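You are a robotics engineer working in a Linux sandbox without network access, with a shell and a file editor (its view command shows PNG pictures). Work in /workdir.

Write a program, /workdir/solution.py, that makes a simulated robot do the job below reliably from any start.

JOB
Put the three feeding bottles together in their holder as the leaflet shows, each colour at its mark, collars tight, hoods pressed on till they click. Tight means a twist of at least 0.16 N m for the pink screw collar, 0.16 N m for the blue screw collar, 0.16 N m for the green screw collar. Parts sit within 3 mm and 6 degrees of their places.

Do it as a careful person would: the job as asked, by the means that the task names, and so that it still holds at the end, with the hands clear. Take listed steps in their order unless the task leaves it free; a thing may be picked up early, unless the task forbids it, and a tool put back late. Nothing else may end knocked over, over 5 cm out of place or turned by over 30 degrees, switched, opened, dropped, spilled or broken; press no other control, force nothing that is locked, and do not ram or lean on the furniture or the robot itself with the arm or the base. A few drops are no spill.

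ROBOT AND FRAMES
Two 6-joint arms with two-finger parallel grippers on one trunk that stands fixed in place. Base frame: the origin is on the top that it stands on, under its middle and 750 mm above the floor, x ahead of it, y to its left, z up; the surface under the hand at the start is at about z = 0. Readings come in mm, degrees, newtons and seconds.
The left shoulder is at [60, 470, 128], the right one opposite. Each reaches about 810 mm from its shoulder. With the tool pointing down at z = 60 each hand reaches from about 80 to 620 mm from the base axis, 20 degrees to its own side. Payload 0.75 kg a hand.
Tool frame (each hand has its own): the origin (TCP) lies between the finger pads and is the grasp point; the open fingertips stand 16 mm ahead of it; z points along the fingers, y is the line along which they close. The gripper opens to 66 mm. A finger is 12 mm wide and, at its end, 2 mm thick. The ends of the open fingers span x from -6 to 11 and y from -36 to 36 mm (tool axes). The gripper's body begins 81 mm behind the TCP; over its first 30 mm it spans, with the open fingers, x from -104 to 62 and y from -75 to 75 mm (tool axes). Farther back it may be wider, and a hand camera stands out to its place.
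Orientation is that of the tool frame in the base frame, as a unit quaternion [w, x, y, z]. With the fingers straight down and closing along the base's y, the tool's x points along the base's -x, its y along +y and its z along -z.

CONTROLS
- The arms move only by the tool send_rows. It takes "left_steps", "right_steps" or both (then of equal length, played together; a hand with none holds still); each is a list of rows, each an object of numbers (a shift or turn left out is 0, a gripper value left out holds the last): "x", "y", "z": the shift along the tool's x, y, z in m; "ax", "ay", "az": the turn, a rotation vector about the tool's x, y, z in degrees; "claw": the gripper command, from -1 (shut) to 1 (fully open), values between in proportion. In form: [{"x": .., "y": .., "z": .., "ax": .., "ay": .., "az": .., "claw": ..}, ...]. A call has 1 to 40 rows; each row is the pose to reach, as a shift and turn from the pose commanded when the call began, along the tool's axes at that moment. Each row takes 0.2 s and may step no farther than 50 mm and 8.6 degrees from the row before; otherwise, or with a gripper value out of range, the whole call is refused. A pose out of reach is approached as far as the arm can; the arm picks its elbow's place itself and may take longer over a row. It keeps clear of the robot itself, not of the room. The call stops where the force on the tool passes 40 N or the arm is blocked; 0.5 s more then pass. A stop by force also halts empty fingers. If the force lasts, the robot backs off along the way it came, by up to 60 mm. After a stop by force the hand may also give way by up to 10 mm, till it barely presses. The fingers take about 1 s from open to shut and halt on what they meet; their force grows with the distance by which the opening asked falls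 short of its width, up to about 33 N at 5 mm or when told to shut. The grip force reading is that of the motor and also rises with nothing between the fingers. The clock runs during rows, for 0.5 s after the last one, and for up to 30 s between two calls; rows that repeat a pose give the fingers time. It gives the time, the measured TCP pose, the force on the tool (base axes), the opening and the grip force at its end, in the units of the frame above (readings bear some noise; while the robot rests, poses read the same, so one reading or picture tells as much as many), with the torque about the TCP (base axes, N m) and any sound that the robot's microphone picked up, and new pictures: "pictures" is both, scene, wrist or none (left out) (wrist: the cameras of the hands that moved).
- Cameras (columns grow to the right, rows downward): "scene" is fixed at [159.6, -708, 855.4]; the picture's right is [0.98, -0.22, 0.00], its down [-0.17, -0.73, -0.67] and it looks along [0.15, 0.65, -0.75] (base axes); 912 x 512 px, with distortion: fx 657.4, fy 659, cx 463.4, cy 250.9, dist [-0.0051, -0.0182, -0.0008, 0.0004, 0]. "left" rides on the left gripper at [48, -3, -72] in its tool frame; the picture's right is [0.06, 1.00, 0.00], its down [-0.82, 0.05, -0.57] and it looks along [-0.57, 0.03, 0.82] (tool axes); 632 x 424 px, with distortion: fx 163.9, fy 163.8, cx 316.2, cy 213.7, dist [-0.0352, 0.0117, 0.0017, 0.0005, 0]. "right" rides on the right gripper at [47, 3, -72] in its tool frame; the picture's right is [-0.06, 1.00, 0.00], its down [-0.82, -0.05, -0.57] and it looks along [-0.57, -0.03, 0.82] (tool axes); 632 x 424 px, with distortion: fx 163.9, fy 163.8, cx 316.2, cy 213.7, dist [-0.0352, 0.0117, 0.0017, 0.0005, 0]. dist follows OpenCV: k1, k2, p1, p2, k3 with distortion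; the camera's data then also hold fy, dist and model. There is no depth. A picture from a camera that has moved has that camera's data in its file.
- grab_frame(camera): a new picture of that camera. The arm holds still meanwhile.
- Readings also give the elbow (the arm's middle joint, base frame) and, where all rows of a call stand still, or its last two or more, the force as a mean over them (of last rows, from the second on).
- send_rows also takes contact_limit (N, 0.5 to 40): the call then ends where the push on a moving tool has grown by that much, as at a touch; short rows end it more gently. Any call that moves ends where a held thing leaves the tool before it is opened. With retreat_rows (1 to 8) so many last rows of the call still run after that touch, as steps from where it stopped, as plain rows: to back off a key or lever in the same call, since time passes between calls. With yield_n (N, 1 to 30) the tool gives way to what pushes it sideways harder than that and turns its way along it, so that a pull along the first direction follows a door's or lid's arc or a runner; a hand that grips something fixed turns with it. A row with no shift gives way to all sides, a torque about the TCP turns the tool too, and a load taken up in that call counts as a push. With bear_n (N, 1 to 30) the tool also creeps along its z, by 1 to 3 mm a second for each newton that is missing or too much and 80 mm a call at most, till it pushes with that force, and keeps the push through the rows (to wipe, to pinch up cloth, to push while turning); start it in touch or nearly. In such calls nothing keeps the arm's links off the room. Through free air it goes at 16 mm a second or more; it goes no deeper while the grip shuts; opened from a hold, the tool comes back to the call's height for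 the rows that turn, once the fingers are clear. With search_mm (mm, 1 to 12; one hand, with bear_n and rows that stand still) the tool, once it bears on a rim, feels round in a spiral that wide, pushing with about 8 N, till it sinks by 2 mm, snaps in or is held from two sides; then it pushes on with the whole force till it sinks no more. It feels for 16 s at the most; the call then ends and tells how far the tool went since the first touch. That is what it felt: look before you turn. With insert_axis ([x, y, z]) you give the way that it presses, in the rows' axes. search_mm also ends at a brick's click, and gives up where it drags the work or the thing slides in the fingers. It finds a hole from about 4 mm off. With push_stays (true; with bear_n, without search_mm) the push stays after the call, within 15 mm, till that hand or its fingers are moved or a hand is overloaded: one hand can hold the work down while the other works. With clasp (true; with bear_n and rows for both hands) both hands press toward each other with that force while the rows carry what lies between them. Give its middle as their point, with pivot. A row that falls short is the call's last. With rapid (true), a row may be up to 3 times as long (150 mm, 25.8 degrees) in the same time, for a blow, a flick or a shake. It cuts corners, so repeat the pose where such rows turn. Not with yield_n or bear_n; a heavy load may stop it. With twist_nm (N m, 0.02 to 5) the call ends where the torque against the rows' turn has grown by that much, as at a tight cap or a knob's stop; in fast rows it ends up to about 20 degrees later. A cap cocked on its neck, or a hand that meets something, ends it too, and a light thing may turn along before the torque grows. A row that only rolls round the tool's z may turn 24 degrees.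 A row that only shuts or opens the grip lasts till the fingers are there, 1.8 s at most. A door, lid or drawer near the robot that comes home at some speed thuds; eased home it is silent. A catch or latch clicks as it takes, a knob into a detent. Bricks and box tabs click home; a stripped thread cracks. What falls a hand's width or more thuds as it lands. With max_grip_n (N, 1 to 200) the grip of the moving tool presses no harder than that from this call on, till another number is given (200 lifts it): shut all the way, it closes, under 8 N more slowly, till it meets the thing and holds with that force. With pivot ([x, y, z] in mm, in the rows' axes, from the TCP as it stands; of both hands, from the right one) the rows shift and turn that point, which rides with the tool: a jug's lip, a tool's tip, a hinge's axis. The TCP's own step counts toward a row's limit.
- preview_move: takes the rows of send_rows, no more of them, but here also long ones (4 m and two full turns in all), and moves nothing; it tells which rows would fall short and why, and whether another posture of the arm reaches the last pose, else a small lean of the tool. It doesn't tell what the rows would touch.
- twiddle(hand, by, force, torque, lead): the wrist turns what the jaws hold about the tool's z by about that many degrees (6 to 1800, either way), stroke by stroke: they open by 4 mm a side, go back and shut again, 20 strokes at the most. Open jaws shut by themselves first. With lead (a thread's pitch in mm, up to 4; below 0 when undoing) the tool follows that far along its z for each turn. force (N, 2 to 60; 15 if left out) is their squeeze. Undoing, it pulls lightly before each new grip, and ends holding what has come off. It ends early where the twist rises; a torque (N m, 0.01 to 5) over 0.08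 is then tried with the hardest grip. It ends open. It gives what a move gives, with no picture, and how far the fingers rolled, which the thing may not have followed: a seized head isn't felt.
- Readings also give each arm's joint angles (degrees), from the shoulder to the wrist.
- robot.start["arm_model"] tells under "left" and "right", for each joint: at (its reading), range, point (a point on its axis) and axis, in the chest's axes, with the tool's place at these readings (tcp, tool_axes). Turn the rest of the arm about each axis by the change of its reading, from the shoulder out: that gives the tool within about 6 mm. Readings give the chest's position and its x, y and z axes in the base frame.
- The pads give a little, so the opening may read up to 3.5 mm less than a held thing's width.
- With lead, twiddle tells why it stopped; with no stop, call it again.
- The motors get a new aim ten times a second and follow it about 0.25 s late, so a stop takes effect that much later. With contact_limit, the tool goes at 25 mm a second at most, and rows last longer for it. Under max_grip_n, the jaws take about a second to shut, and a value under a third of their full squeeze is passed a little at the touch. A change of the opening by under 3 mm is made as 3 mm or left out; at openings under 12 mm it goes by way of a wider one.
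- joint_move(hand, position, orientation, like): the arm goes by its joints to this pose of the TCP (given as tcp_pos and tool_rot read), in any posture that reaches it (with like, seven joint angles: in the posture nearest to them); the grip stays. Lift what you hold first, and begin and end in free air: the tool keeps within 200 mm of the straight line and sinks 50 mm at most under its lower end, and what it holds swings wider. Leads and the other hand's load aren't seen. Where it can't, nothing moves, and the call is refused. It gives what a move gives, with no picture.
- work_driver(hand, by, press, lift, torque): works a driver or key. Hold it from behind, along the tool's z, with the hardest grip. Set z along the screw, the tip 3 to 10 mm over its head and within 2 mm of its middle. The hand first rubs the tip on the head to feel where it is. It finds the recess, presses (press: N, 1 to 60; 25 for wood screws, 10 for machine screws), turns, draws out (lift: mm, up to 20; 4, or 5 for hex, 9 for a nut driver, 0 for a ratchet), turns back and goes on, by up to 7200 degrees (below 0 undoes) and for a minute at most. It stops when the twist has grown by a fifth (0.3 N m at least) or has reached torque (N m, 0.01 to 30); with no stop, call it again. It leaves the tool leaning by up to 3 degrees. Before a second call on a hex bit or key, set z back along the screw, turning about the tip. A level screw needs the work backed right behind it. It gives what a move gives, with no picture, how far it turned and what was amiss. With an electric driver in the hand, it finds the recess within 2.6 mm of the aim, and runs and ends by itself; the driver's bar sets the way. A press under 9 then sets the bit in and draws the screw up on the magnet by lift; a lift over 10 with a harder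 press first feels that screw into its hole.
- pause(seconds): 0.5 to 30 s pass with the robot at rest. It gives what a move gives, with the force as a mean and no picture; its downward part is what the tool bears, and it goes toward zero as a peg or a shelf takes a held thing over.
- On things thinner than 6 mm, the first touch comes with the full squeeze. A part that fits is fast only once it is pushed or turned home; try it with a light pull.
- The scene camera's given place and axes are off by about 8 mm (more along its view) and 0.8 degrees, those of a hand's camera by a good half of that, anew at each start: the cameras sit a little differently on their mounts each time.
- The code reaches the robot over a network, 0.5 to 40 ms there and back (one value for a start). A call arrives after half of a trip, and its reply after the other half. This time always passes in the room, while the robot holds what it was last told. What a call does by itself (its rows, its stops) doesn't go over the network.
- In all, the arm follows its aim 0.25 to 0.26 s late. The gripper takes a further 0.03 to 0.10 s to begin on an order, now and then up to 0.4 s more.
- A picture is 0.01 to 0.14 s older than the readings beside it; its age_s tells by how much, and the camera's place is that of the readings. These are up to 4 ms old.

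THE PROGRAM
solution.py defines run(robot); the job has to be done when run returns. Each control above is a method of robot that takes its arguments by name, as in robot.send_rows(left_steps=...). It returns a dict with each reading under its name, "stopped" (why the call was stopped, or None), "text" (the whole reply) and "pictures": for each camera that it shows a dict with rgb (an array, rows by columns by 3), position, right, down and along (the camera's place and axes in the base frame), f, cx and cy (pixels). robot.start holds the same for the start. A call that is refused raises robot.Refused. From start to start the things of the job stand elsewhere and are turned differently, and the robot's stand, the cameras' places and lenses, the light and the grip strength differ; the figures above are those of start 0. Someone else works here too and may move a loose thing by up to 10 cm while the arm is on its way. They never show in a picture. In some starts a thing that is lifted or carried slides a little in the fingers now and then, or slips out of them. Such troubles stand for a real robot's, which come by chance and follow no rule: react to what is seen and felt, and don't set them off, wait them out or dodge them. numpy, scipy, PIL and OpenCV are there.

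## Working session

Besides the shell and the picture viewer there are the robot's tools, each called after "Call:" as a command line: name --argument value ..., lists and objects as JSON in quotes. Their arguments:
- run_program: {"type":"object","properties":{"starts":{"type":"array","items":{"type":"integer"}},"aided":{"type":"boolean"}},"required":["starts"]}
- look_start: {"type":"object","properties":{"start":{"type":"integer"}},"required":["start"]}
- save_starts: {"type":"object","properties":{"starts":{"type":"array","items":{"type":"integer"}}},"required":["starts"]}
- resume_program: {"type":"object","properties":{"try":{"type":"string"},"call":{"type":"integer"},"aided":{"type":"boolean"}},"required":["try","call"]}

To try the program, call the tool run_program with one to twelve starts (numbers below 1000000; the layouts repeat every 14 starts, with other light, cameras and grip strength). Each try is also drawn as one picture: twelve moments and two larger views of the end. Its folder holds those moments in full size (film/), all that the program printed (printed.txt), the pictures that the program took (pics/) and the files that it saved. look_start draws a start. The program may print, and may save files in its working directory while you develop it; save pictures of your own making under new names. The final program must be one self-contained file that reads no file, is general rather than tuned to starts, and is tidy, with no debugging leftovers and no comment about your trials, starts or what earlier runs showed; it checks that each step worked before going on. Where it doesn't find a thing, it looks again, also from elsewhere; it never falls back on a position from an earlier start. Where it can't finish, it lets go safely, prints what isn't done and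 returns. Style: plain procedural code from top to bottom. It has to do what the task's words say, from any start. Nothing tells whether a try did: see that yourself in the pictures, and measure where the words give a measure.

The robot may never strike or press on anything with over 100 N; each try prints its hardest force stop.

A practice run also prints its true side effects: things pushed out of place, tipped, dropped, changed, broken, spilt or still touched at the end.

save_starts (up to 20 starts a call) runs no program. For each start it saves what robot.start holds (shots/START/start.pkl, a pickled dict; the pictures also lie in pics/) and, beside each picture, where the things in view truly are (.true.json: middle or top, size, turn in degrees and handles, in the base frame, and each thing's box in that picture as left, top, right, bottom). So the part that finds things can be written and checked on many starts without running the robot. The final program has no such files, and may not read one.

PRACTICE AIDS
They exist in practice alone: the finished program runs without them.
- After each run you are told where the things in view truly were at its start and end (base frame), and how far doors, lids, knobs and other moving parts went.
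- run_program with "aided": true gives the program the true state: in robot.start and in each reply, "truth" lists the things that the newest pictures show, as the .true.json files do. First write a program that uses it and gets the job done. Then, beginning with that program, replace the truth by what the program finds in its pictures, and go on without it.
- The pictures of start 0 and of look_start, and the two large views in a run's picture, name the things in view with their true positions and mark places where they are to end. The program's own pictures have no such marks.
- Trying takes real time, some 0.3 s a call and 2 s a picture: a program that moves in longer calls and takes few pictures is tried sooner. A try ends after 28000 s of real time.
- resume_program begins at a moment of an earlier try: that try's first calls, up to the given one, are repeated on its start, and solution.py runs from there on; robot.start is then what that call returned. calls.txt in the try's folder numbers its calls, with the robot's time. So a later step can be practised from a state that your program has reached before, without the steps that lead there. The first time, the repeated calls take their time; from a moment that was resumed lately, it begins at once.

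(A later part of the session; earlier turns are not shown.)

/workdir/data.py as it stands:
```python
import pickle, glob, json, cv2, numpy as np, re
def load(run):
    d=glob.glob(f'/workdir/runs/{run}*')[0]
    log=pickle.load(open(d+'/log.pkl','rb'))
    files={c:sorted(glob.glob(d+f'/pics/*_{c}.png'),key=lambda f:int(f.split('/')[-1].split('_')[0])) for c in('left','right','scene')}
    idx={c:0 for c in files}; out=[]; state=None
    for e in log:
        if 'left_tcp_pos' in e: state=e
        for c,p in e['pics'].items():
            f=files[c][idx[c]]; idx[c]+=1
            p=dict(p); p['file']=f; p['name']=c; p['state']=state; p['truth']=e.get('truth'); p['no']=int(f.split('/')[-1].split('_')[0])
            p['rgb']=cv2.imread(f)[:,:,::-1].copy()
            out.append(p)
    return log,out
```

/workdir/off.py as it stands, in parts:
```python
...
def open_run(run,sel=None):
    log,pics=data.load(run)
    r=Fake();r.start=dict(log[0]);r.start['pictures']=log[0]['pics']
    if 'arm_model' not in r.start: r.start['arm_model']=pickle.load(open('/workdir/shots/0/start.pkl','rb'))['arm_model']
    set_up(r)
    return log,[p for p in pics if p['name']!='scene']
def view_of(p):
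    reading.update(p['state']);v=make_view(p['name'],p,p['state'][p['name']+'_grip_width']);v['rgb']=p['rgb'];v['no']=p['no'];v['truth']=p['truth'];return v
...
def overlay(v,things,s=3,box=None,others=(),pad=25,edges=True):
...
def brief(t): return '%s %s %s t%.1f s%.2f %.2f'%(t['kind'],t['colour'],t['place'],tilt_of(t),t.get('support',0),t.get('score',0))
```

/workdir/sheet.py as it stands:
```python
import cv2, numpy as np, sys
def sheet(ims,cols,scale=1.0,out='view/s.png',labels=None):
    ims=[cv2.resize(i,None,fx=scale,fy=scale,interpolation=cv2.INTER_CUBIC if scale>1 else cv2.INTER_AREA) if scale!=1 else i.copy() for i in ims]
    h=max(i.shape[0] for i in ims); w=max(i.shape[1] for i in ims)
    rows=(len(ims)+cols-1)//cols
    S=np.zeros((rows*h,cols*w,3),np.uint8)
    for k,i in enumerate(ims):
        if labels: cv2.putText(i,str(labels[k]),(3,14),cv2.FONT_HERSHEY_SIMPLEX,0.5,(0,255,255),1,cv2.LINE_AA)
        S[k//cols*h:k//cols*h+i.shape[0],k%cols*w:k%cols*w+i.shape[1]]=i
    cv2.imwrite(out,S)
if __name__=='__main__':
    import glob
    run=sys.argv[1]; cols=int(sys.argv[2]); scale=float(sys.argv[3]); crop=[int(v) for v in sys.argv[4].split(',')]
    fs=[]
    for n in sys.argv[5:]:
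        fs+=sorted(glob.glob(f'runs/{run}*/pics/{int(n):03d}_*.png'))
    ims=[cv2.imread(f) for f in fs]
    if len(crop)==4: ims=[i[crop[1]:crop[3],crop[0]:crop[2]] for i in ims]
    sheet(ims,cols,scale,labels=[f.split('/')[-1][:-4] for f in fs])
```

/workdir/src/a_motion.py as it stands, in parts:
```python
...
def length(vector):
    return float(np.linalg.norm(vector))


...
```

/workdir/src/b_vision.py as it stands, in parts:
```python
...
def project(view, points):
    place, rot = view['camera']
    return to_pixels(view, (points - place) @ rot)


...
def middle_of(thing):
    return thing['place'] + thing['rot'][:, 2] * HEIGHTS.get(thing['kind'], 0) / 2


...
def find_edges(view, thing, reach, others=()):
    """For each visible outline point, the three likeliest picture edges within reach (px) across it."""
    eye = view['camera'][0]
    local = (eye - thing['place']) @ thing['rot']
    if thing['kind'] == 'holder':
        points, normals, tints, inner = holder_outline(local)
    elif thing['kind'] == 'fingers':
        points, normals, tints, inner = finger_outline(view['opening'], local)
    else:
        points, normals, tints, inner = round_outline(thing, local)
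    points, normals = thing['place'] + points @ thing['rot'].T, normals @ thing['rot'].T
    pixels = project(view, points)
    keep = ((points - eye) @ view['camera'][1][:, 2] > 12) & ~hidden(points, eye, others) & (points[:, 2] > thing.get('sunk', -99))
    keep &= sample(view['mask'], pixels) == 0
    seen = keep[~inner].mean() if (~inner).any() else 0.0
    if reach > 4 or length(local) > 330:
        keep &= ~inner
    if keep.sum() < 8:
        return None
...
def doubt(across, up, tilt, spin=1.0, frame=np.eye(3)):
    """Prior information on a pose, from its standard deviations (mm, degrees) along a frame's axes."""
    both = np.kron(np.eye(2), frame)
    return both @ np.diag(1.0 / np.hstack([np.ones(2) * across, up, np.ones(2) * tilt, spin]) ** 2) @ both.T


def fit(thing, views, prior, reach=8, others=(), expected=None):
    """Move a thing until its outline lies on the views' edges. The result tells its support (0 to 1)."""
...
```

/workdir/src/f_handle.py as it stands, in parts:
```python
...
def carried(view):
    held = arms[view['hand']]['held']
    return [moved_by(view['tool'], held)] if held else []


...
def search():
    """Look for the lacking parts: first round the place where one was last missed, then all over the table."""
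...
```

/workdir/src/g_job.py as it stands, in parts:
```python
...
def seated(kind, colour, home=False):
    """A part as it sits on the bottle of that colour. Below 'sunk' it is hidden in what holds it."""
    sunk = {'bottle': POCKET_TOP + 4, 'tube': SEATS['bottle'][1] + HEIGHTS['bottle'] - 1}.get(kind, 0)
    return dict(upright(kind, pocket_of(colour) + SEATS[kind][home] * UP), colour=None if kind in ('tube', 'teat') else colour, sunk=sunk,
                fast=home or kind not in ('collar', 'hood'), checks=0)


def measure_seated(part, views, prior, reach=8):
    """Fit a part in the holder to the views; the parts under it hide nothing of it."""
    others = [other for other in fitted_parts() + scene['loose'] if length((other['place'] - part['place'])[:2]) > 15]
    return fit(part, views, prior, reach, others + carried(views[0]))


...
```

```bash
cd /workdir && awk '/TAKE .* collar/{f=1} f' runs/016_start3/trace.txt | cut -c1-170 | head -70; echo; awk '/TAKE .* collar/{f=1} f' runs/016_start1/trace.txt | cut -c1-170 | head -40
```

```text
[318 538s] TAKE left blue collar [316.2 -23.7  20.4] t0.1 s0.88/0.17 a6 h0.8 tries2 TRUE [315, -20, 21] t0 y-90
[321 545s]    look [ 0.1 -0.5  1.2 -0.9 -0.8  0. ] blue collar [316.3 -24.1  21.6] t1.1 s0.75/1.00 ERR [ 1.3 -4.1  0.6] t1/0
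[323 549s]    ease 1 True [ 0.  -0.6 -0.5] [1.2, -1.9, 2.1] 
[324 550s]    ease 1 True [ 0.  -0.2  1.2] [1.4, -1.7, 2.3] 
[325 551s]    grip 48.9 17.9
[327 553s]    held [-0.7  0.4 -1.   0.1 -1.5 -0. ] s0.82/0.83 ERR [ 1.3 -4.1  0.6] t1/0 w48.9
[327 553s] SET blue
[330 558s]    held [ 0.2 -0.1 -0.3 -0.   0.4  0. ] s0.83/0.83 ERR [ 1.  -3.7  0.3] t1/1 w48.9
[330 558s]    holder [-0.6 -0.4  0.  -0.   0.  -0. ] s0.89/0.34
[330 558s]    seated teat 1 [-1.3  0.4 -0.1  0.1 -0.1  0. ] s0.86/0.90 
[332 563s]    ease 1 True [-0.4 -1.4  3.1] [-0.2, -1.1, -0.3] STOP
[336 567s]    settle 4 [-0.1  0.2 -0.8] [ 0.2  0.  -0.1]
[337 569s]    ease 1 True [ 0.6 -2.2  2.7] [0.0, -1.7, -2.9] STOP
[342 574s]    seated blue collar 2 [-0.8  0.7  4.2 -1.1 -1.   0. ] s0.78/1.00 TRUE [247, 187, 128] t0 y-104
[342 574s] TROUBLE the blue collar does not sit in its place
[344 576s] TAKE left blue collar [249.3 184.1 132.2] t1.5 s0.78/1.00 a0 h0.5 tries2 TRUE [247, 187, 128] t0 y-104
[346 577s]    look [-0.4  0.1  0.2  0.7  0.4  0. ] blue collar [248.9 184.2 132.4] t0.7 s0.83/0.84 ERR [ 1.9 -2.8  4.4] t1/0
[348 581s]    ease 1 True [-0.2 -0.1 -0.1] [-0.6, -0.4, 3.1] 
[349 582s]    ease 1 True [-0.1  0.4  0.7] [0.7, -0.8, 3.3] 
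[350 583s]    grip 49.7 18.2
[352 585s]    held [-0.8  0.5  0.9  0.2 -0.9  0. ] s0.57/0.87 ERR [ 2.2 -2.9  1.7] t2/0 w49.7
[352 585s] SET blue
[354 587s]    held [ 0.1 -0.  -0.1 -0.3  0.3 -0. ] s0.58/0.87 ERR [ 2.4 -3.2  2.3] t1/1 w49.7
[354 587s]    holder [ 0.7  0.5  0.   0.  -0.   0. ] s0.82/0.38
[354 587s]    seated teat 1 [0. 0. 0. 0. 0. 0.] s0.00/0.91 
[354 587s] TROUBLE the teat on the blue bottle is not to be seen
[356 590s] ASIDE left
[359 596s] TROUBLE the blue collar does not lie in the hand as it should
[362 599s] ASIDE left
[364 602s] TROUBLE the blue collar does not lie in the hand as it should
[367 606s] ASIDE left
[369 608s] TROUBLE the blue collar does not lie in the hand as it should
[372 612s] ASIDE left
[374 615s] TROUBLE the blue collar does not lie in the hand as it should
[377 619s] ASIDE left
[379 622s] TROUBLE the blue collar does not lie in the hand as it should
[382 625s] ASIDE left
[384 628s] TROUBLE the blue collar does not lie in the hand as it should
[387 632s] ASIDE left
[389 635s] TROUBLE the blue collar does not lie in the hand as it should
[392 638s] ASIDE left
[394 641s] TROUBLE the blue collar does not lie in the hand as it should

[319 517s] TAKE left blue collar [292.7 -24.9  21.3] t0.8 s0.81/1.00 a6 h0.4 tries2 TRUE [298, -28, 21] t0 y-87
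[322 521s]    look [-0.1  0.1  0.9 -0.1 -0.3  0. ] blue collar [292.6 -24.8  22.2] t1.1 s0.75/1.00 ERR [-5.4  3.2  1.2] t1/0
[324 525s]    ease 1 True [-0.6 -1.3  0.4] [0.7, -0.6, 1.5] 
[328 530s]    settle 4 [ 0.3 -0.8  1.7] [-0.2  0.1  0. ]
[329 531s]    ease 1 True [-0.   1.1 -0.5] [1.2, -1.9, 2.0] 
[330 532s]    grip 50.0 18.5
[332 534s]    held [-1.3  0.9 -2.3  0.2 -1.2 -0. ] s0.84/0.82 ERR [-5.6  3.4  1.8] t1/0 w50.0
[332 534s] SET blue
[335 539s]    held [ 0.2  0.1 -0.5 -0.3  0.7  0. ] s0.82/0.83 ERR [-6.4  4.3  1.5] t1/1 w50.0
[335 539s]    holder [-0.1  0.4  0.   0.  -0.   0. ] s0.88/0.40
[335 539s]    seated teat 1 [ 0.4 -0.3  0.3  0.2 -0.2  0. ] s0.81/1.00 
[338 545s]    ease 1 True [-1.6  3.6  0.7] [0.2, 0.0, 3.8] 
[340 547s]    ease 1 True [ 0.4 -0.2  3. ] [-0.3, 0.7, -2.0] STOP
[345 554s]    seated blue collar 2 [ 0.9 -0.3  2.8 -1.3  0.7  0. ] s0.70/1.00 TRUE [244, 180, 128] t0 y-100
[345 554s] TIGHTEN blue
[347 557s]    holder [-0.1 -0.6 -0.   0.   0.   0.1] s0.85/0.19
[349 561s]    ease 1 True [-2.   1.1 -0.4] [0.4, -0.5, 2.7] 
[351 563s]    ease 1 True [-0.5  0.   0.5] [1.0, 0.1, 3.4] 
[352 565s]    grip 49.9 33.0
[353 566s] stroke 0 0.07 [] [ 1.1 -0.7 -1.3] [-0.6, 0.1, 12.9] None
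[359 576s]    settle 4 [-0.3  0.  -0.4] [-0.   0.3  0.2]
[360 577s]    grip 49.9 32.9
[361 579s] stroke 1 0.06 [0.02] [ 0.1 -1.5 -1.5] [0.7, 1.8, 10.0] None
[367 588s]    settle 4 [-0.2  0.1  0.6] [-0.  -0.1 -0.2]
[368 589s]    grip 49.9 33.3
[369 591s] twist 2 0.06 [238.5 180.1 130.1] [-3.6, 3.8, 18.3] 32.8
[370 593s] twist 2 0.07 [239.3 179.4 130.1] [-3.3, 3.1, 20.3] 32.7
[371 594s] twist 2 0.01 [239.9 179.4 128.9] [-3.6, 3.6, 20.0] 32.6
[372 596s] twist 2 0.09 [240.1 178.3 128.3] [-1.1, 3.4, 20.9] 32.6
[373 597s] twist 2 0.05 [239.9 178.1 128.2] [-1.7, 4.8, 19.9] 32.7
[373 597s] stroke 2 0.05 [0.02, 0.0] [ 3.6 -4.5 -3.3] [-1.7, 4.8, 19.9] None
[374 598s] TROUBLE the left hand cannot reach [237. 181. 173.]
[376 600s] TROUBLE the left hand cannot reach [237. 180. 190.]
[378 602s] TROUBLE the left hand cannot reach [237. 181. 190.]
[380 604s] TROUBLE the left hand cannot reach [236. 180. 190.]
[382 606s] TROUBLE the left hand cannot reach [236. 180. 190.]
[384 608s] TROUBLE the left hand cannot reach [236. 180. 190.]
[386 610s] TROUBLE the left hand cannot reach [236. 180. 190.]
[388 612s] TROUBLE the left hand cannot reach [236. 180. 190.]
[390 614s] TROUBLE the left hand cannot reach [236. 180. 190.]
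```

```bash
cd /workdir && cat > lg.py <<'EOF'
import pickle,sys,glob,numpy as np
log=pickle.load(open(glob.glob('runs/%s*'%sys.argv[1])[0]+'/log.pkl','rb'))
h=sys.argv[4] if len(sys.argv)>4 else 'left'
for e in log[int(sys.argv[2]):int(sys.argv[3])]:
    a={k:(len(v) if k.endswith('steps') else v) for k,v in e['args'].items()}
    if h+'_tcp_pos' not in e: print(e['n'],e['kind'],a);continue
    rows=e['args'].get(h+'_steps') or [{}]
    t=[l for l in e['text'].split('\n') if not any(l.startswith(p) for p in('time','left_','right_','chest'))]
    print(e['n'],'%.0f'%e['time'],a,'az%.0f'%rows[-1].get('az',0),e[h+'_tcp_pos'],'q6',e[h+'_joint angles'][-1],'F',e[h+'_force'],'M',e[h+'_moment'],'w',e[h+'_grip_width'],' | '.join(t)[:260])
EOF
python3 lg.py 016_start6 324 349; python3 -c "
import pickle
l=pickle.load(open('/workdir/runs/016_start6/log.pkl','rb'));print(l[0]['arm_model']['left'])"
```

```text
324 541 {'left_steps': 4, 'contact_limit': 9} az-0 [277.4, 165.9, 136.2] q6 -89.2 F [0.2, -0.1, 2.0] M [0.08, 0.13, -0.01] w 65.9 left joints allow a turn about the tool's z of: [80.0, -260.0]
325 542 {'left_steps': 3} az-0 [276.0, 165.0, 135.9] q6 -89.1 F [0.3, -0.9, 1.0] M [-0.05, -0.08, -0.04] w 65.9 left joints allow a turn about the tool's z of: [80.0, -260.0]
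326 543 {'left_steps': 3} az0 [275.4, 166.0, 135.6] q6 -89.1 F [3.1, -4.1, -1.2] M [-0.1, -0.02, -0.02] w 65.9 left joints allow a turn about the tool's z of: [80.0, -260.0]
327 545 {'left_steps': 1, 'max_grip_n': 200} az0 [275.0, 166.6, 135.2] q6 -89.1 F [2.0, -3.2, -1.5] M [-0.05, -0.05, 0.0] w 48.5 left joints allow a turn about the tool's z of: [80.0, -260.0]
328 546 {'left_steps': 16, 'bear_n': 10} az315 [275.8, 165.7, 134.3] q6 -174.6 F [1.2, -2.0, 11.9] M [0.16, 0.35, 0.11] w 48.5 left hand out of reach, approached as far as the arm can: row 5 (row 5: joint 6 at its end (1 is at the shoulder); short by 0.0 mm and 12.0 degrees) | left joints allow a turn about the tool's z of: [0.0, -350.0]
329 549 {'left_steps': 1, 'max_grip_n': 200} az0 [275.8, 165.7, 134.5] q6 -174.7 F [0.5, -0.9, 0.0] M [0.02, 0.02, -0.03] w 65.9 left joints allow a turn about the tool's z of: [0.0, -350.0]
330 549 {'left_steps': 1} az15 [275.8, 165.7, 134.5] q6 -174.7 F [-0.7, -0.2, 0.8] M [0.01, 0.02, 0.0] w 65.9 left hand out of reach, approached as far as the arm can: row 1 (row 1: joint 6 at its end (1 is at the shoulder); short by 7.0 mm and 16.0 degrees) | left joints allow a turn about the tool's z of: [0.0, -350.0]
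331 553 {'left_steps': 17} az-86 [277.1, 163.9, 129.4] q6 -88.8 F [-2.4, 2.3, 0.5] M [-0.04, 0.04, -0.02] w 65.9 left joints allow a turn about the tool's z of: [80.0, -260.0]
332 554 {'left_steps': 3} az1 [275.3, 166.1, 132.5] q6 -89.3 F [3.3, -3.7, -1.7] M [-0.11, -0.1, 0.0] w 65.9 left joints allow a turn about the tool's z of: [80.0, -260.0]
333 556 {'left_steps': 3} az-0 [275.7, 166.0, 133.0] q6 -89.2 F [3.6, -5.4, 0.6] M [0.11, 0.09, 0.0] w 65.9 left joints allow a turn about the tool's z of: [80.0, -260.0]
334 557 {'left_steps': 1, 'max_grip_n': 200} az0 [276.1, 165.6, 133.2] q6 -89.1 F [2.2, -3.8, 1.1] M [-0.06, -0.03, 0.01] w 49.1 left joints allow a turn about the tool's z of: [80.0, -260.0]
335 559 {'left_steps': 16, 'bear_n': 10} az315 [276.5, 164.9, 132.6] q6 -174.8 F [-0.2, 0.7, 10.3] M [-0.01, 0.28, 0.03] w 49.1 left hand out of reach, approached as far as the arm can: row 5 (row 5: joint 6 at its end (1 is at the shoulder); short by 0.0 mm and 12.0 degrees) | left joints allow a turn about the tool's z of: [0.0, -350.0]
336 561 {'left_steps': 1, 'max_grip_n': 200} az0 [276.5, 164.9, 132.8] q6 -174.9 F [-0.2, 0.0, 0.3] M [0.0, 0.01, -0.01] w 65.9 left joints allow a turn about the tool's z of: [0.0, -350.0]
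337 562 {'left_steps': 1} az15 [275.3, 166.2, 133.1] q6 -175.1 F [-2.1, 4.2, -1.6] M [-0.12, -0.09, 0.01] w 65.9 left hand out of reach, approached as far as the arm can: row 1 (row 1: joint 6 at its end (1 is at the shoulder); short by 7.0 mm and 15.0 degrees) | left joints allow a turn about the tool's z of: [0.0, -350.0]
338 566 {'left_steps': 17} az-86 [275.9, 163.0, 126.1] q6 -89.6 F [-2.1, 2.9, -0.2] M [0.01, 0.04, 0.04] w 65.9 left joints allow a turn about the tool's z of: [80.0, -260.0]
339 567 {'left_steps': 3} az-1 [277.0, 164.3, 133.5] q6 -89.1 F [3.1, -5.1, 0.6] M [0.06, 0.09, 0.03] w 65.9 left joints allow a turn about the tool's z of: [80.0, -260.0]
340 568 {'left_steps': 3} az0 [275.4, 165.5, 132.2] q6 -89.3 F [4.4, -5.8, 0.8] M [0.12, 0.02, 0.0] w 65.9 left joints allow a turn about the tool's z of: [80.0, -260.0]
341 569 {'left_steps': 3} az-0 [275.6, 165.8, 130.3] q6 -89.3 F [2.0, -2.1, -0.3] M [-0.14, -0.08, 0.03] w 65.9 left joints allow a turn about the tool's z of: [80.0, -260.0]
342 571 {'left_steps': 1, 'max_grip_n': 200} az0 [275.6, 166.0, 130.3] q6 -89.3 F [0.6, -1.5, 0.4] M [-0.07, -0.02, 0.03] w 49.8 left joints allow a turn about the tool's z of: [80.0, -260.0]
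343 573 {'left_steps': 6, 'bear_n': 18, 'push_stays': True} az24 [276.6, 165.1, 129.2] q6 -112.7 F [-2.0, 2.8, 21.5] M [0.38, 0.21, 0.07] w 49.9 left joints allow a turn about the tool's z of: [60.0, -280.0]
344 574 {'left_steps': 6, 'bear_n': 18, 'push_stays': True} az24 [277.0, 165.0, 129.0] q6 -136.8 F [-3.5, 3.6, 21.4] M [0.27, 0.11, 0.06] w 49.8 left joints allow a turn about the tool's z of: [30.0, -310.0]
345 576 {'left_steps': 6, 'bear_n': 18, 'push_stays': True} az24 [277.6, 164.1, 128.4] q6 -161.1 F [-1.3, 1.8, 21.3] M [0.19, 0.13, 0.07] w 49.8 left joints allow a turn about the tool's z of: [10.0, -330.0]
346 578 {'left_steps': 6, 'bear_n': 18, 'push_stays': True} az24 [277.6, 163.7, 127.9] q6 -174.7 F [-1.7, 1.5, 19.8] M [0.05, 0.25, 0.05] w 49.8 left hand out of reach, approached as far as the arm can: row 4 (row 4: joint 6 at its end (1 is at the shoulder); short by 0.0 mm and 1.0 degrees) | left joints allow a turn about the tool's z of: [0.0, -350.0]
347 578 {'left_steps': 6, 'bear_n': 18, 'push_stays': True} az24 [277.6, 163.5, 127.8] q6 -174.8 F [-0.9, 0.8, 20.7] M [0.08, 0.23, 0.08] w 49.8 left hand out of reach, approached as far as the arm can: row 1 (row 1: joint 6 at its end (1 is at the shoulder); short by 0.0 mm and 4.0 degrees) | left joints allow a turn about the tool's z of: [0.0, -350.0]
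348 579 {'left_steps': 1, 'max_grip_n': 200} az0 [275.6, 166.2, 116.0] q6 -175.4 F [-1.1, 0.2, 1.1] M [-0.03, -0.02, -0.01] w 65.8 left joints allow a turn about the tool's z of: [0.0, -350.0]
{'at': [52.04, 16.51, 0.0, 70.59, 0.0, 93.85, 51.69], 'range': [[-175.0, 175.0], [-104.0, 70.0], [0.0, 0.0], [2.0, 178.0], [-175.0, 175.0], [-105.0, 126.0], [-175.0, 175.0]], 'point': [[60.0, 470.0, -48.0], [60.0, 470.0, 0.0], [60.0, 470.0, 0.0], [147.5, 357.8, 270.8], [270.4, 200.3, 280.9], [331.8, 121.5, 285.9], [330.7, 122.9, 181.2]], 'axis': [[0.0, 0.0, -1.0], [0.7885, 0.615, 0.0], [0.0, 0.0, 0.0], [0.7885, 0.615, 0.0], [-0.6143, 0.7875, -0.0506], [0.7885, 0.615, 0.0], [0.0102, -0.0131, 0.9999]], 'slides': [False, False, False, False, False, False, False], 'tcp': [329.8, 124.1, 86.2], 'tool_axes': [[-0.9999, 0.0054, 0.0095], [0.0055, 0.9999, 0.0131], [-0.0094, 0.0131, -0.9999]]}
```

```bash
cd /workdir && cat off.py; sed -n 1,200p fitprof.py | cut -c1-220 | head -60
```

```text
"""Offline helpers: load the program's functions and a recorded run."""
import glob, pickle, sys, time
for _f in sorted(glob.glob('/workdir/src/*.py')): exec(compile(open(_f).read(),_f,'exec'))
import data
from sheet import sheet
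np.set_printoptions(precision=2,suppress=True,linewidth=200)
class Fake: pass
def open_run(run,sel=None):
    log,pics=data.load(run)
    r=Fake();r.start=dict(log[0]);r.start['pictures']=log[0]['pics']
    if 'arm_model' not in r.start: r.start['arm_model']=pickle.load(open('/workdir/shots/0/start.pkl','rb'))['arm_model']
    set_up(r)
    return log,[p for p in pics if p['name']!='scene']
def view_of(p):
    reading.update(p['state']);v=make_view(p['name'],p,p['state'][p['name']+'_grip_width']);v['rgb']=p['rgb'];v['no']=p['no'];v['truth']=p['truth'];return v
def from_truth(t):
    n=t['name'].split();kind={'tube':'tube'}.get(n[-1],n[-1]);col=n[0] if n[0] in COLOURS else None
    if kind=='holder': return dict(kind=kind,colour=None,place=np.array(t['centre'])*[1,1,0],rot=turn([0,0,t['yaw']]))
    if kind not in PROFILES: return None
    return dict(kind=kind,colour=col,place=np.array(t['centre'])-HEIGHTS[kind]/2*UP,rot=np.eye(3),tilt=t['tilt'])
def overlay(v,things,s=3,box=None,others=(),pad=25,edges=True):
    im=cv2.resize(v['rgb'][:,:,::-1],None,fx=s,fy=s,interpolation=cv2.INTER_CUBIC);allp=[]
    for t in things:
        e=find_edges(v,t,2.5,[o for o in others if o is not t])
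        if not e: continue
        allp.append(e['pixels'])
        for u,i,sc,o in zip(e['pixels'],e['inner'],e['scores'],e['offsets']):
            good=(sc*np.exp(-.5*(o/.8)**2)).sum()>.15
            cv2.circle(im,(int(((u[0]+.5)*s-.5)*16),int(((u[1]+.5)*s-.5)*16)),18,((255,255,0) if good else (255,0,255)) if i else ((0,255,0) if good else (0,0,255)),-1,cv2.LINE_AA,4)
    if box=='auto' and allp:
        c=np.vstack(allp);m=(c.min(0)+c.max(0))/2;h=max(np.ptp(c,axis=0).max()/2+8,pad);box=np.r_[np.maximum(m-h,0),m+h]
        return cv2.resize(im[int(box[1]*s):int(box[3]*s),int(box[0]*s):int(box[2]*s)],(300,300),interpolation=cv2.INTER_AREA)
    if box is not None and not isinstance(box,str): im=im[int(box[1]*s):int(box[3]*s),int(box[0]*s):int(box[2]*s)]
    return im
def shot_view(i,hand):
    s=pickle.load(open(f'/workdir/shots/{i}/start.pkl','rb'));r=Fake();r.start=s;set_up(r)
    v=make_view(hand,s['pictures'][hand],s[hand+'_grip_width']);v['rgb']=s['pictures'][hand]['rgb'];v['no']=i;return v
def calibrated(run,n=20):
    """views of a run with the survey calibration (cached)"""
    import os
    log,pics=open_run(run);V=[view_of(p) for p in pics];f=f'/workdir/cache/{run}.pkl'
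    if os.path.exists(f):
        a,lm=pickle.load(open(f,'rb'))
        for h in HANDS: arms[h].update(a[h])
    else:
        views=[];lm=[]
        for v in (V[2:n] if run!='004' else [v for v in V if v['tool'][0][2]>140 and v['no']<125 and v['opening']>65]): add_landmarks(v,views,lm)
        refine_calibration(views,lm);pickle.dump((arms,lm),open(f,'wb'))
    for v,p in zip(V,pics): aim_view(v);v['state']=p['state']
    return V,lm
def rectify(v,origin,ex,ey,box,s=4,grid=10,gain=1):
    xs=np.arange(box[0],box[2],1/s);ys=np.arange(box[3],box[1],-1/s)
    P=origin+xs[None,:,None]*ex+ys[:,None,None]*ey
    uv=project(v,P).astype(np.float32);im=cv2.remap(v['rgb'][:,:,::-1].copy(),uv,None,cv2.INTER_CUBIC)
    if gain!=1: im=(255*(im/255.)**(1/gain)).astype(np.uint8)
    o=im.copy()
    for x in range(int(np.ceil(box[0]/grid))*grid,int(box[2]),grid):
        cv2.line(o,(int((x-box[0])*s),0),(int((x-box[0])*s),len(ys)),(0,255,255) if x else (0,0,255),1);cv2.putText(im,str(x),(int((x-box[0])*s)+1,10),0,.35,(0,255,255));cv2.putText(o,str(x),(int((x-box[0])*s)+1,10),0,.35,(0,255,255))
    for y in range(int(np.ceil(box[1]/grid))*grid,int(box[3]),grid):
        cv2.line(o,(0,int((box[3]-y)*s)),(len(xs),int((box[3]-y)*s)),(0,255,255) if y else (0,0,255),1);cv2.putText(im,str(y),(1,int((box[3]-y)*s)-1),0,.35,(0,255,255));cv2.putText(o,str(y),(1,int((box[3]-y)*s)-1),0,.35,(0,255,255))
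    return cv2.addWeighted(im,.7,o,.3,0)
def brief(t): return '%s %s %s t%.1f s%.2f %.2f'%(t['kind'],t['colour'],t['place'],tilt_of(t),t.get('support',0),t.get('score',0))
exec(open('/workdir/off.py').read())
import os
src=open('/workdir/src/b_vision.py').read()
f=src[src.index('def find_edges'):src.index('def weigh_edges')].replace("return {'pixels'","return {'points':points,'pull':pull,'pixels'");exec(f)
if os.path.exists('cache/prof.pkl'): PROFILES.update(pickle.load(open('cache/prof.pkl','rb')))
sets=[];HS=[]
for run in('012_start2','012_start11','012_start4','004'):
    V,lm=calibrated(run);S=V[2:20] if run!='004' else [v for v in V if v['tool'][0][2]>140 and v['no']<125 and v['opening']>65]
    holder=[t for t in lm if t['kind']=='holder'];f=f'cache/{run}_parts.pkl'
    parts=pickle.load(open(f,'rb')) if os.path.exists(f) else [p for p in find_parts(S,SORTS,holder) if p['score']>.6]
    parts=[fit(p,best_views(p,S),doubt(3,3,5),4,holder+[o for o in parts if o is not p]) for p in parts]
    lm=holder+[p for p in parts if tilt_of(p)<6];[arms[h].update(fingers=None) for h in HANDS];refine_calibration(S,lm)
    for v in V: aim_view(v)
    pickle.dump((arms,lm),open(f'cache/{run}.pkl','wb'));pickle.dump(parts,open(f,'wb'))
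    print(run,len(parts),' '.join('%s %.1f'%(t['kind'][:3],t['place'][2]) for t in lm))
    for h in HANDS: print('  ',arms[h]['offsets'],arms[h]['mount_error'],compose(arms[h]['mount'],arms[h]['fingers'][0])[0])
    HS.append((lm[0],[v for v in S if 0 in v['sightings']]))
    for p in parts:
        vs=[v for v in best_views(p,V[2:],10) if length(v['camera'][0]-middle_of(p))<330 and length((v['tool'][0]-middle_of(p)))>45]
        up=tilt_of(p)<6
        if up: p=dict(p,rot=np.eye(3),place=np.r_[p['place'][:2],8. if p['place'][2]>4 else 0.])
        if vs: sets.append([p,vs,holder+[o for o in parts if length(o['place']-p['place'])>15],up])
V,lm=calibrated('004');A={h:dict(arms[h]) for h in HANDS}
log,pics=open_run('007');arms.update(A);W={p['no']:view_of(p) for p in pics if p['name']=='left'}
for nos,name,z in[((6,9),'blue feed',8),((35,39),'blue feed',11),((48,51),'tube',8),((78,81),'tube',63),((91,98),'rubber',8),((123,127),'rubber',125),((136,142),'blue scr',8)]:
    v=W[nos[0]];ts=[from_truth(t) for t in v['truth'] if name in t['name']];ts.sort(key=lambda t:length((t['place']-v['tool'][0])[:2]));t=ts[0];t['place'][2]=z
    if z>8: t['sunk']={11:36,63:123,125:124}[z]
    t=fit(t,[W[n] for n in nos],doubt(3,.01,.01),8)
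    sets.append([t,[W[n] for n in nos],[],True])
for kind in RESTING_TILTS:
    prof0=np.array(PROFILES[kind],float);prof=prof0.copy();n=len(prof)
    for it in range(4):
        H=np.zeros((2*n,2*n));g=np.zeros(2*n);sup=[]
        for s in sets:
            p,vs,others,up=s
            if p['kind']!=kind: continue
            rows=[]
            for v in vs:
                e=find_edges(v,p,2.5,others)
                if not e: continue
                w=e['scores']*np.exp(-.5*(e['offsets']/(1.2 if it<2 else .8))**2);w/=w.sum(1,keepdims=True)+.12;wt=w.sum(1);miss=(w*e['offsets']).sum(1)/np.maximum(wt,1e-9)
                loc=(e['points']-p['place'])@p['rot'];rz=np.c_[np.hypot(loc[:,0],loc[:,1]),loc[:,2]]
                d=np.diff(prof,axis=0);sh=np.clip(((rz[:,None]-prof[:-1])*d).sum(2)/(d*d).sum(1),0,1)
                k=np.linalg.norm(prof[:-1]+sh[...,None]*d-rz[:,None],axis=2).argmin(1);sh=sh[np.arange(len(k)),k]
                pl=e['pull']@p['rot'];pr=(pl[:,:2]*loc[:,:2]).sum(1)/rz[:,0];J=np.zeros((len(k),n,2));i=np.arange(len(k))
                J[i,k]+=(1-sh)[:,None]*np.c_[pr,pl[:,2]];J[i,k+1]+=sh[:,None]*np.c_[pr,pl[:,2]]
                if kind=='collar': J[:,0]+=J[:,-1];J[:,-1]=0
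                rows.append((J.reshape(len(k),-1),e['jacobian'],~e['inner'],miss,wt*min(1,40/len(k))/.4**2));sup.append(wt[~e['inner']].mean() if (~e['inner']).any() else 0)
            if not rows: continue
            m=len(rows);N=2*n+6+7*m;HH=np.zeros((N,N));gg=np.zeros(N)
            for j,(J,Jp,o,miss,wt) in enumerate(rows):
                F=np.zeros((len(J),N));F[:,:2*n]=J;F[:,2*n:2*n+6]=Jp;F[:,2*n+6+7*j:2*n+12+7*j]=Jp;F[:,2*n+12+7*j]=o
                HH+=F.T@(F*wt[:,None]);gg+=F.T@(wt*miss)
            pri=np.r_[np.zeros(2*n),np.diag(doubt(5,.5,.2) if up else doubt(5,5,5)),np.tile(1/np.array([.3,.3,.3,.1,.1,.1,.15])**2,m)];HH+=np.diag(pri)
            B=np.linalg.solve(HH[2*n:,2*n:],np.c_[HH[2*n:,:2*n],gg[2*n:]])
            H+=HH[:2*n,:2*n]-HH[:2*n,2*n:]@B[:,:-1];g+=gg[:2*n]-HH[:2*n,2*n:]@B[:,-1]
            st=B[:6,-1].copy()
            if up: st[2:]=0
            s[0]=shifted(p,st)
        sig=np.ones((n,2))*1.0;sig[prof0[:,0]==0,0]=1e-3;sig[prof0[:,1]==0,1]=1e-3;sig[prof0[:,1]==prof0[:,1].max(),1]=.15
```

```bash
cd /workdir && cat >> off.py <<'EOF'
def run_views(run):
    """all hand views of a dev run, with its final calibration; each has its call number 'n'"""
    d=glob.glob(f'/workdir/runs/{run}*')[0]
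    log,pics=open_run(run)
    st={int(f.split('_')[-1][:-4]):f for f in glob.glob(d+'/state_*.pkl')}
    a,s=pickle.load(open(st[min(st)],'rb'));arms.update(a);scene.update(s)
    ns=[e['n'] for e in log for c in e['pics'] if c!='scene'];out={}
    for n,p in zip(ns,pics): out[n]=p
    class L(dict):
        def __missing__(k,n): return view_of(out[n])
    V=L();V.calls=sorted(out);V.log=log
    def state(n):
        a,s=pickle.load(open(st[max(k for k in st if k<=n)],'rb'));scene.update(s)
        for h in HANDS: arms[h].update(a[h])
    V.state=state
    return V
EOF
cat > t7.py <<'EOF'
exec(open('/workdir/off.py').read())
V=run_views('016_start6');ims=[]
def crop(v,t,s=5):
    c=project(v,middle_of(t)[None])[0];return overlay(v,[t],s,box=(c[0]-64,c[1]-56,c[0]+64,c[1]+56))
for n,m in((192,192),(222,222),(306,306)):
    V.state(m);v=V[n];t=carried(v)[0];ims.append(crop(v,t))
V.state(317)
for n in (315,317):
    v=V[n];t=measure_seated(seated('collar','blue'),[v],doubt(4,5,6));print(brief(t));ims.append(crop(v,t))
v=V[317];ims.append(crop(v,seated('collar','blue')))
ims=[cv2.resize(i,(640,560)) for i in ims]
cv2.imwrite('view/a.png',np.vstack([np.hstack(ims[:3]),np.hstack(ims[3:])]))
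EOF
python3 t7.py
```

```text
collar blue [274.69 167.99 120.28] t1.9 s0.65 0.00
collar blue [275.6  166.44 119.79] t2.7 s0.82 0.00
```

View /workdir/view/a.png

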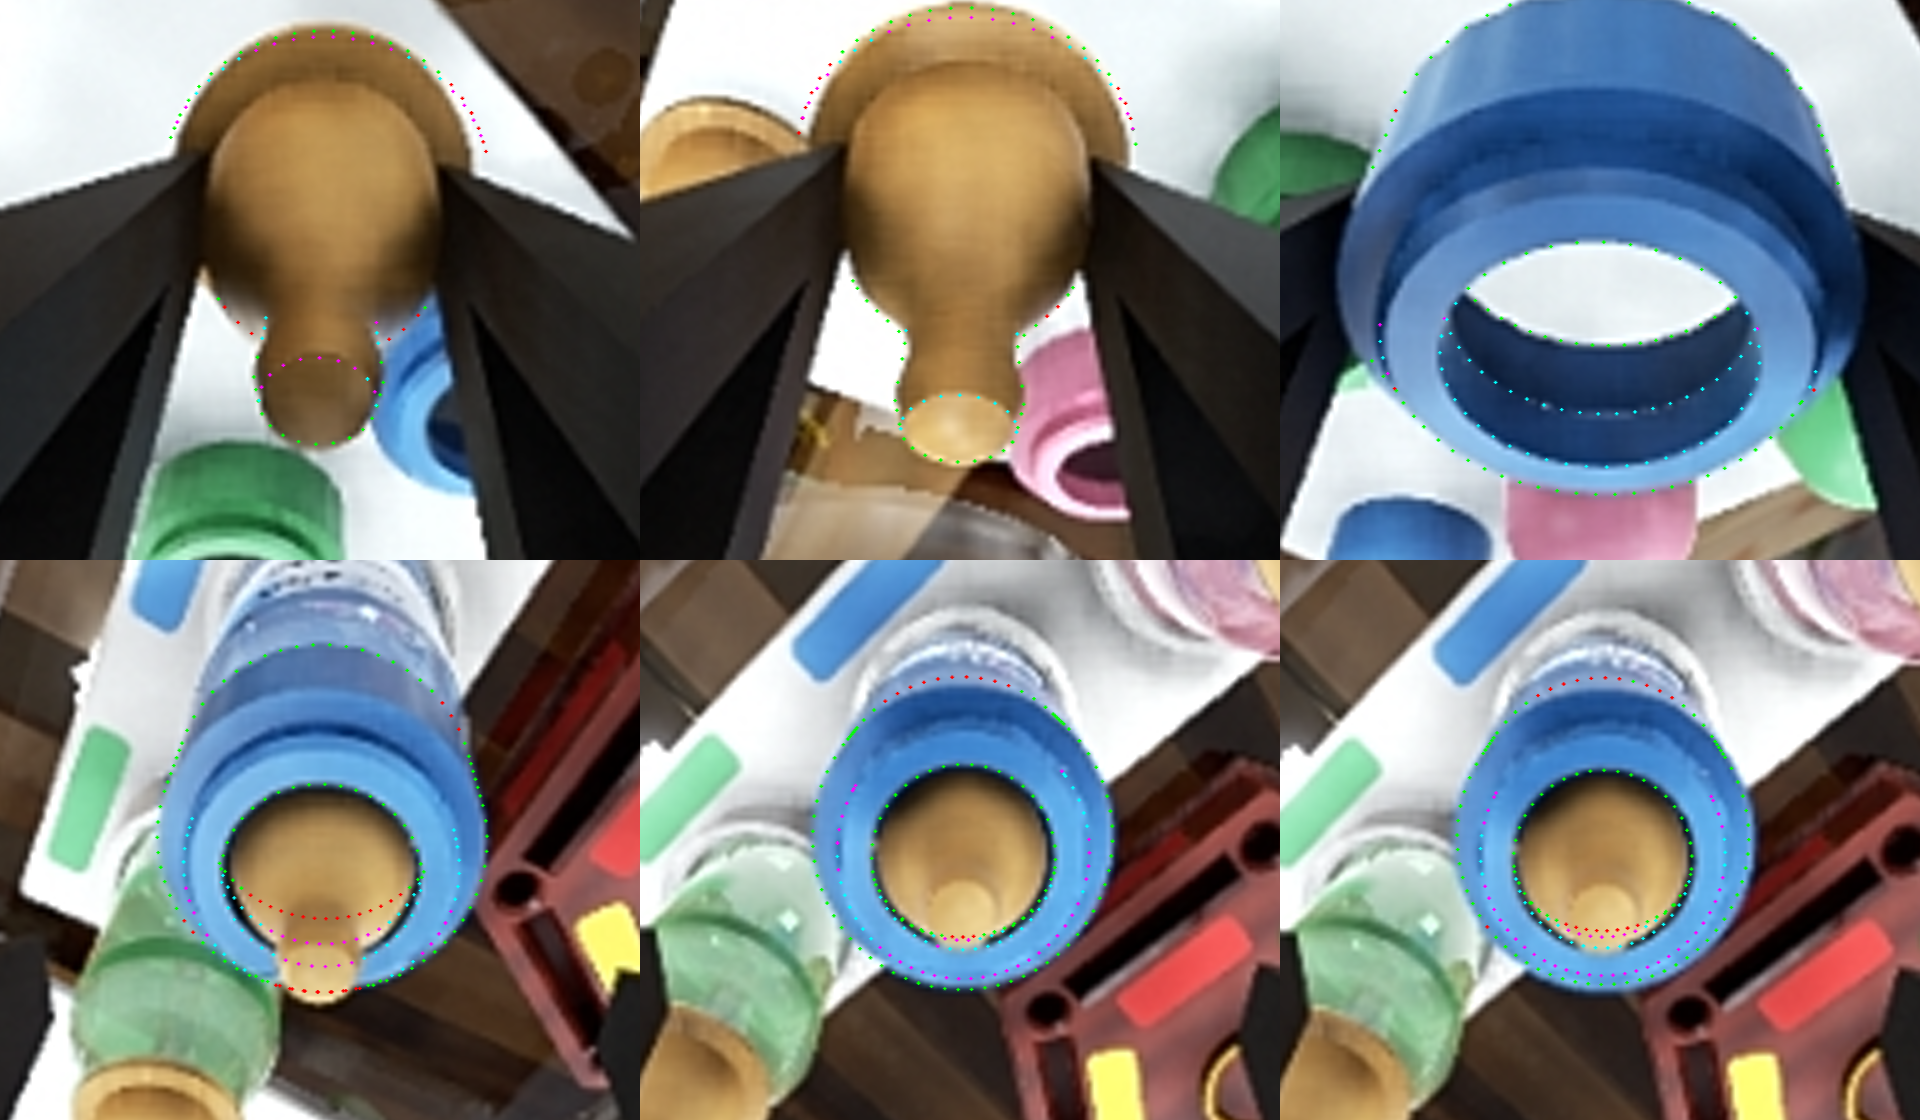

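```bash
cd /workdir && python3 - <<'EOF'
s=open('src/b_vision.py').read()
s=s.replace("""    local = (eye - thing['place']) @ thing['rot']
    if thing['kind'] == 'holder':""","""    squash = thing.get('squash', 1.0)
    local = (eye - thing['place']) @ thing['rot'] / squash
    if thing['kind'] == 'holder':""")
s=s.replace("points, normals = thing['place'] + points @ thing['rot'].T, normals @ thing['rot'].T","points, normals = thing['place'] + points * squash @ thing['rot'].T, normals / squash @ thing['rot'].T")
open('src/b_vision.py','w').write(s)
EOF
cat > t7.py <<'EOF'
exec(open('/workdir/off.py').read())
import re
for run in ('016_start6','016_start3','016_start1'):
    V=run_views(run);tr=open(f'runs/{run}/trace.txt').read().split('\n')
    for i,l in enumerate(tr):
        if ' held ' in l and re.search(r'w2[3-7]\.',l) and ('SET' in tr[i+1] or 'ASIDE' in tr[i+1]):
            n=int(l[1:].split()[0]);V.state(n);v=V[n];t=carried(v)[0];w=v['opening'];res=[]
            tru=min([x for x in v['truth'] if 'rubber' in x['name']],key=lambda x:length(np.array(x['centre'])-middle_of(t)))
            for add in (0,.7,1.4):
                for k in (0,.5,1):
                    sy=(w+add)/28.8
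                    f=fit(dict(t,squash=np.array([sy**-k,sy,1])),[v],doubt([8,1],8,[2,8],.1,v['tool'][1]),8)
                    res.append('%.2f/%+.0f'%(f['support'],middle_of(f)[2]-tru['centre'][2]))
            print(run,n,w,' '.join(res))
EOF
python3 t7.py
```

```text
016_start6 192 25.1 0.70/+2 0.66/-0 0.57/-2 0.70/+1 0.67/-1 0.64/-2 0.74/-0 0.69/-1 0.66/-2
016_start6 222 26.1 0.83/+2 0.81/+0 0.78/-1 0.82/+1 0.83/+0 0.82/-1 0.80/+0 0.81/-0 0.82/-1
016_start6 250 24.8 0.76/+1 0.70/-3 0.61/-8 0.74/-0 0.72/-3 0.67/-6 0.75/-1 0.76/-3 0.72/-5
016_start6 278 25.0 0.79/+2 0.77/-1 0.63/-4 0.78/+1 0.76/-1 0.75/-3 0.79/+0 0.76/-1 0.76/-3
016_start3 226 25.3 0.78/+0 0.77/-3 0.68/-6 0.79/-1 0.77/-3 0.77/-5 0.80/-2 0.79/-3 0.78/-5
016_start3 253 25.1 0.85/-0 0.82/-2 0.77/-5 0.85/-1 0.84/-2 0.82/-4 0.84/-2 0.84/-3 0.84/-4
016_start3 277 25.6 0.73/-1 0.71/-3 0.69/-6 0.74/-2 0.73/-4 0.71/-6 0.71/-2 0.74/-4 0.73/-5
016_start3 304 24.8 0.85/+1 0.78/-2 0.67/-7 0.86/+1 0.82/-2 0.75/-6 0.87/-1 0.86/-2 0.82/-5
016_start1 218 25.9 0.85/+2 0.84/+0 0.80/-2 0.84/+1 0.85/-0 0.84/-1 0.82/-0 0.83/-1 0.83/-1
016_start1 249 23.4 0.76/+3 0.69/+0 0.63/-2 0.75/+3 0.73/+1 0.67/-2 0.73/+2 0.75/+1 0.71/-1
016_start1 274 23.8 0.81/+1 0.73/-3 0.62/-8 0.83/+1 0.76/-3 0.69/-7 0.84/-0 0.81/-3 0.77/-7
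016_start1 304 24.3 0.87/+2 0.81/-1 0.67/-6 0.87/+1 0.85/-1 0.78/-5 0.84/-0 0.87/-2 0.85/-4
```

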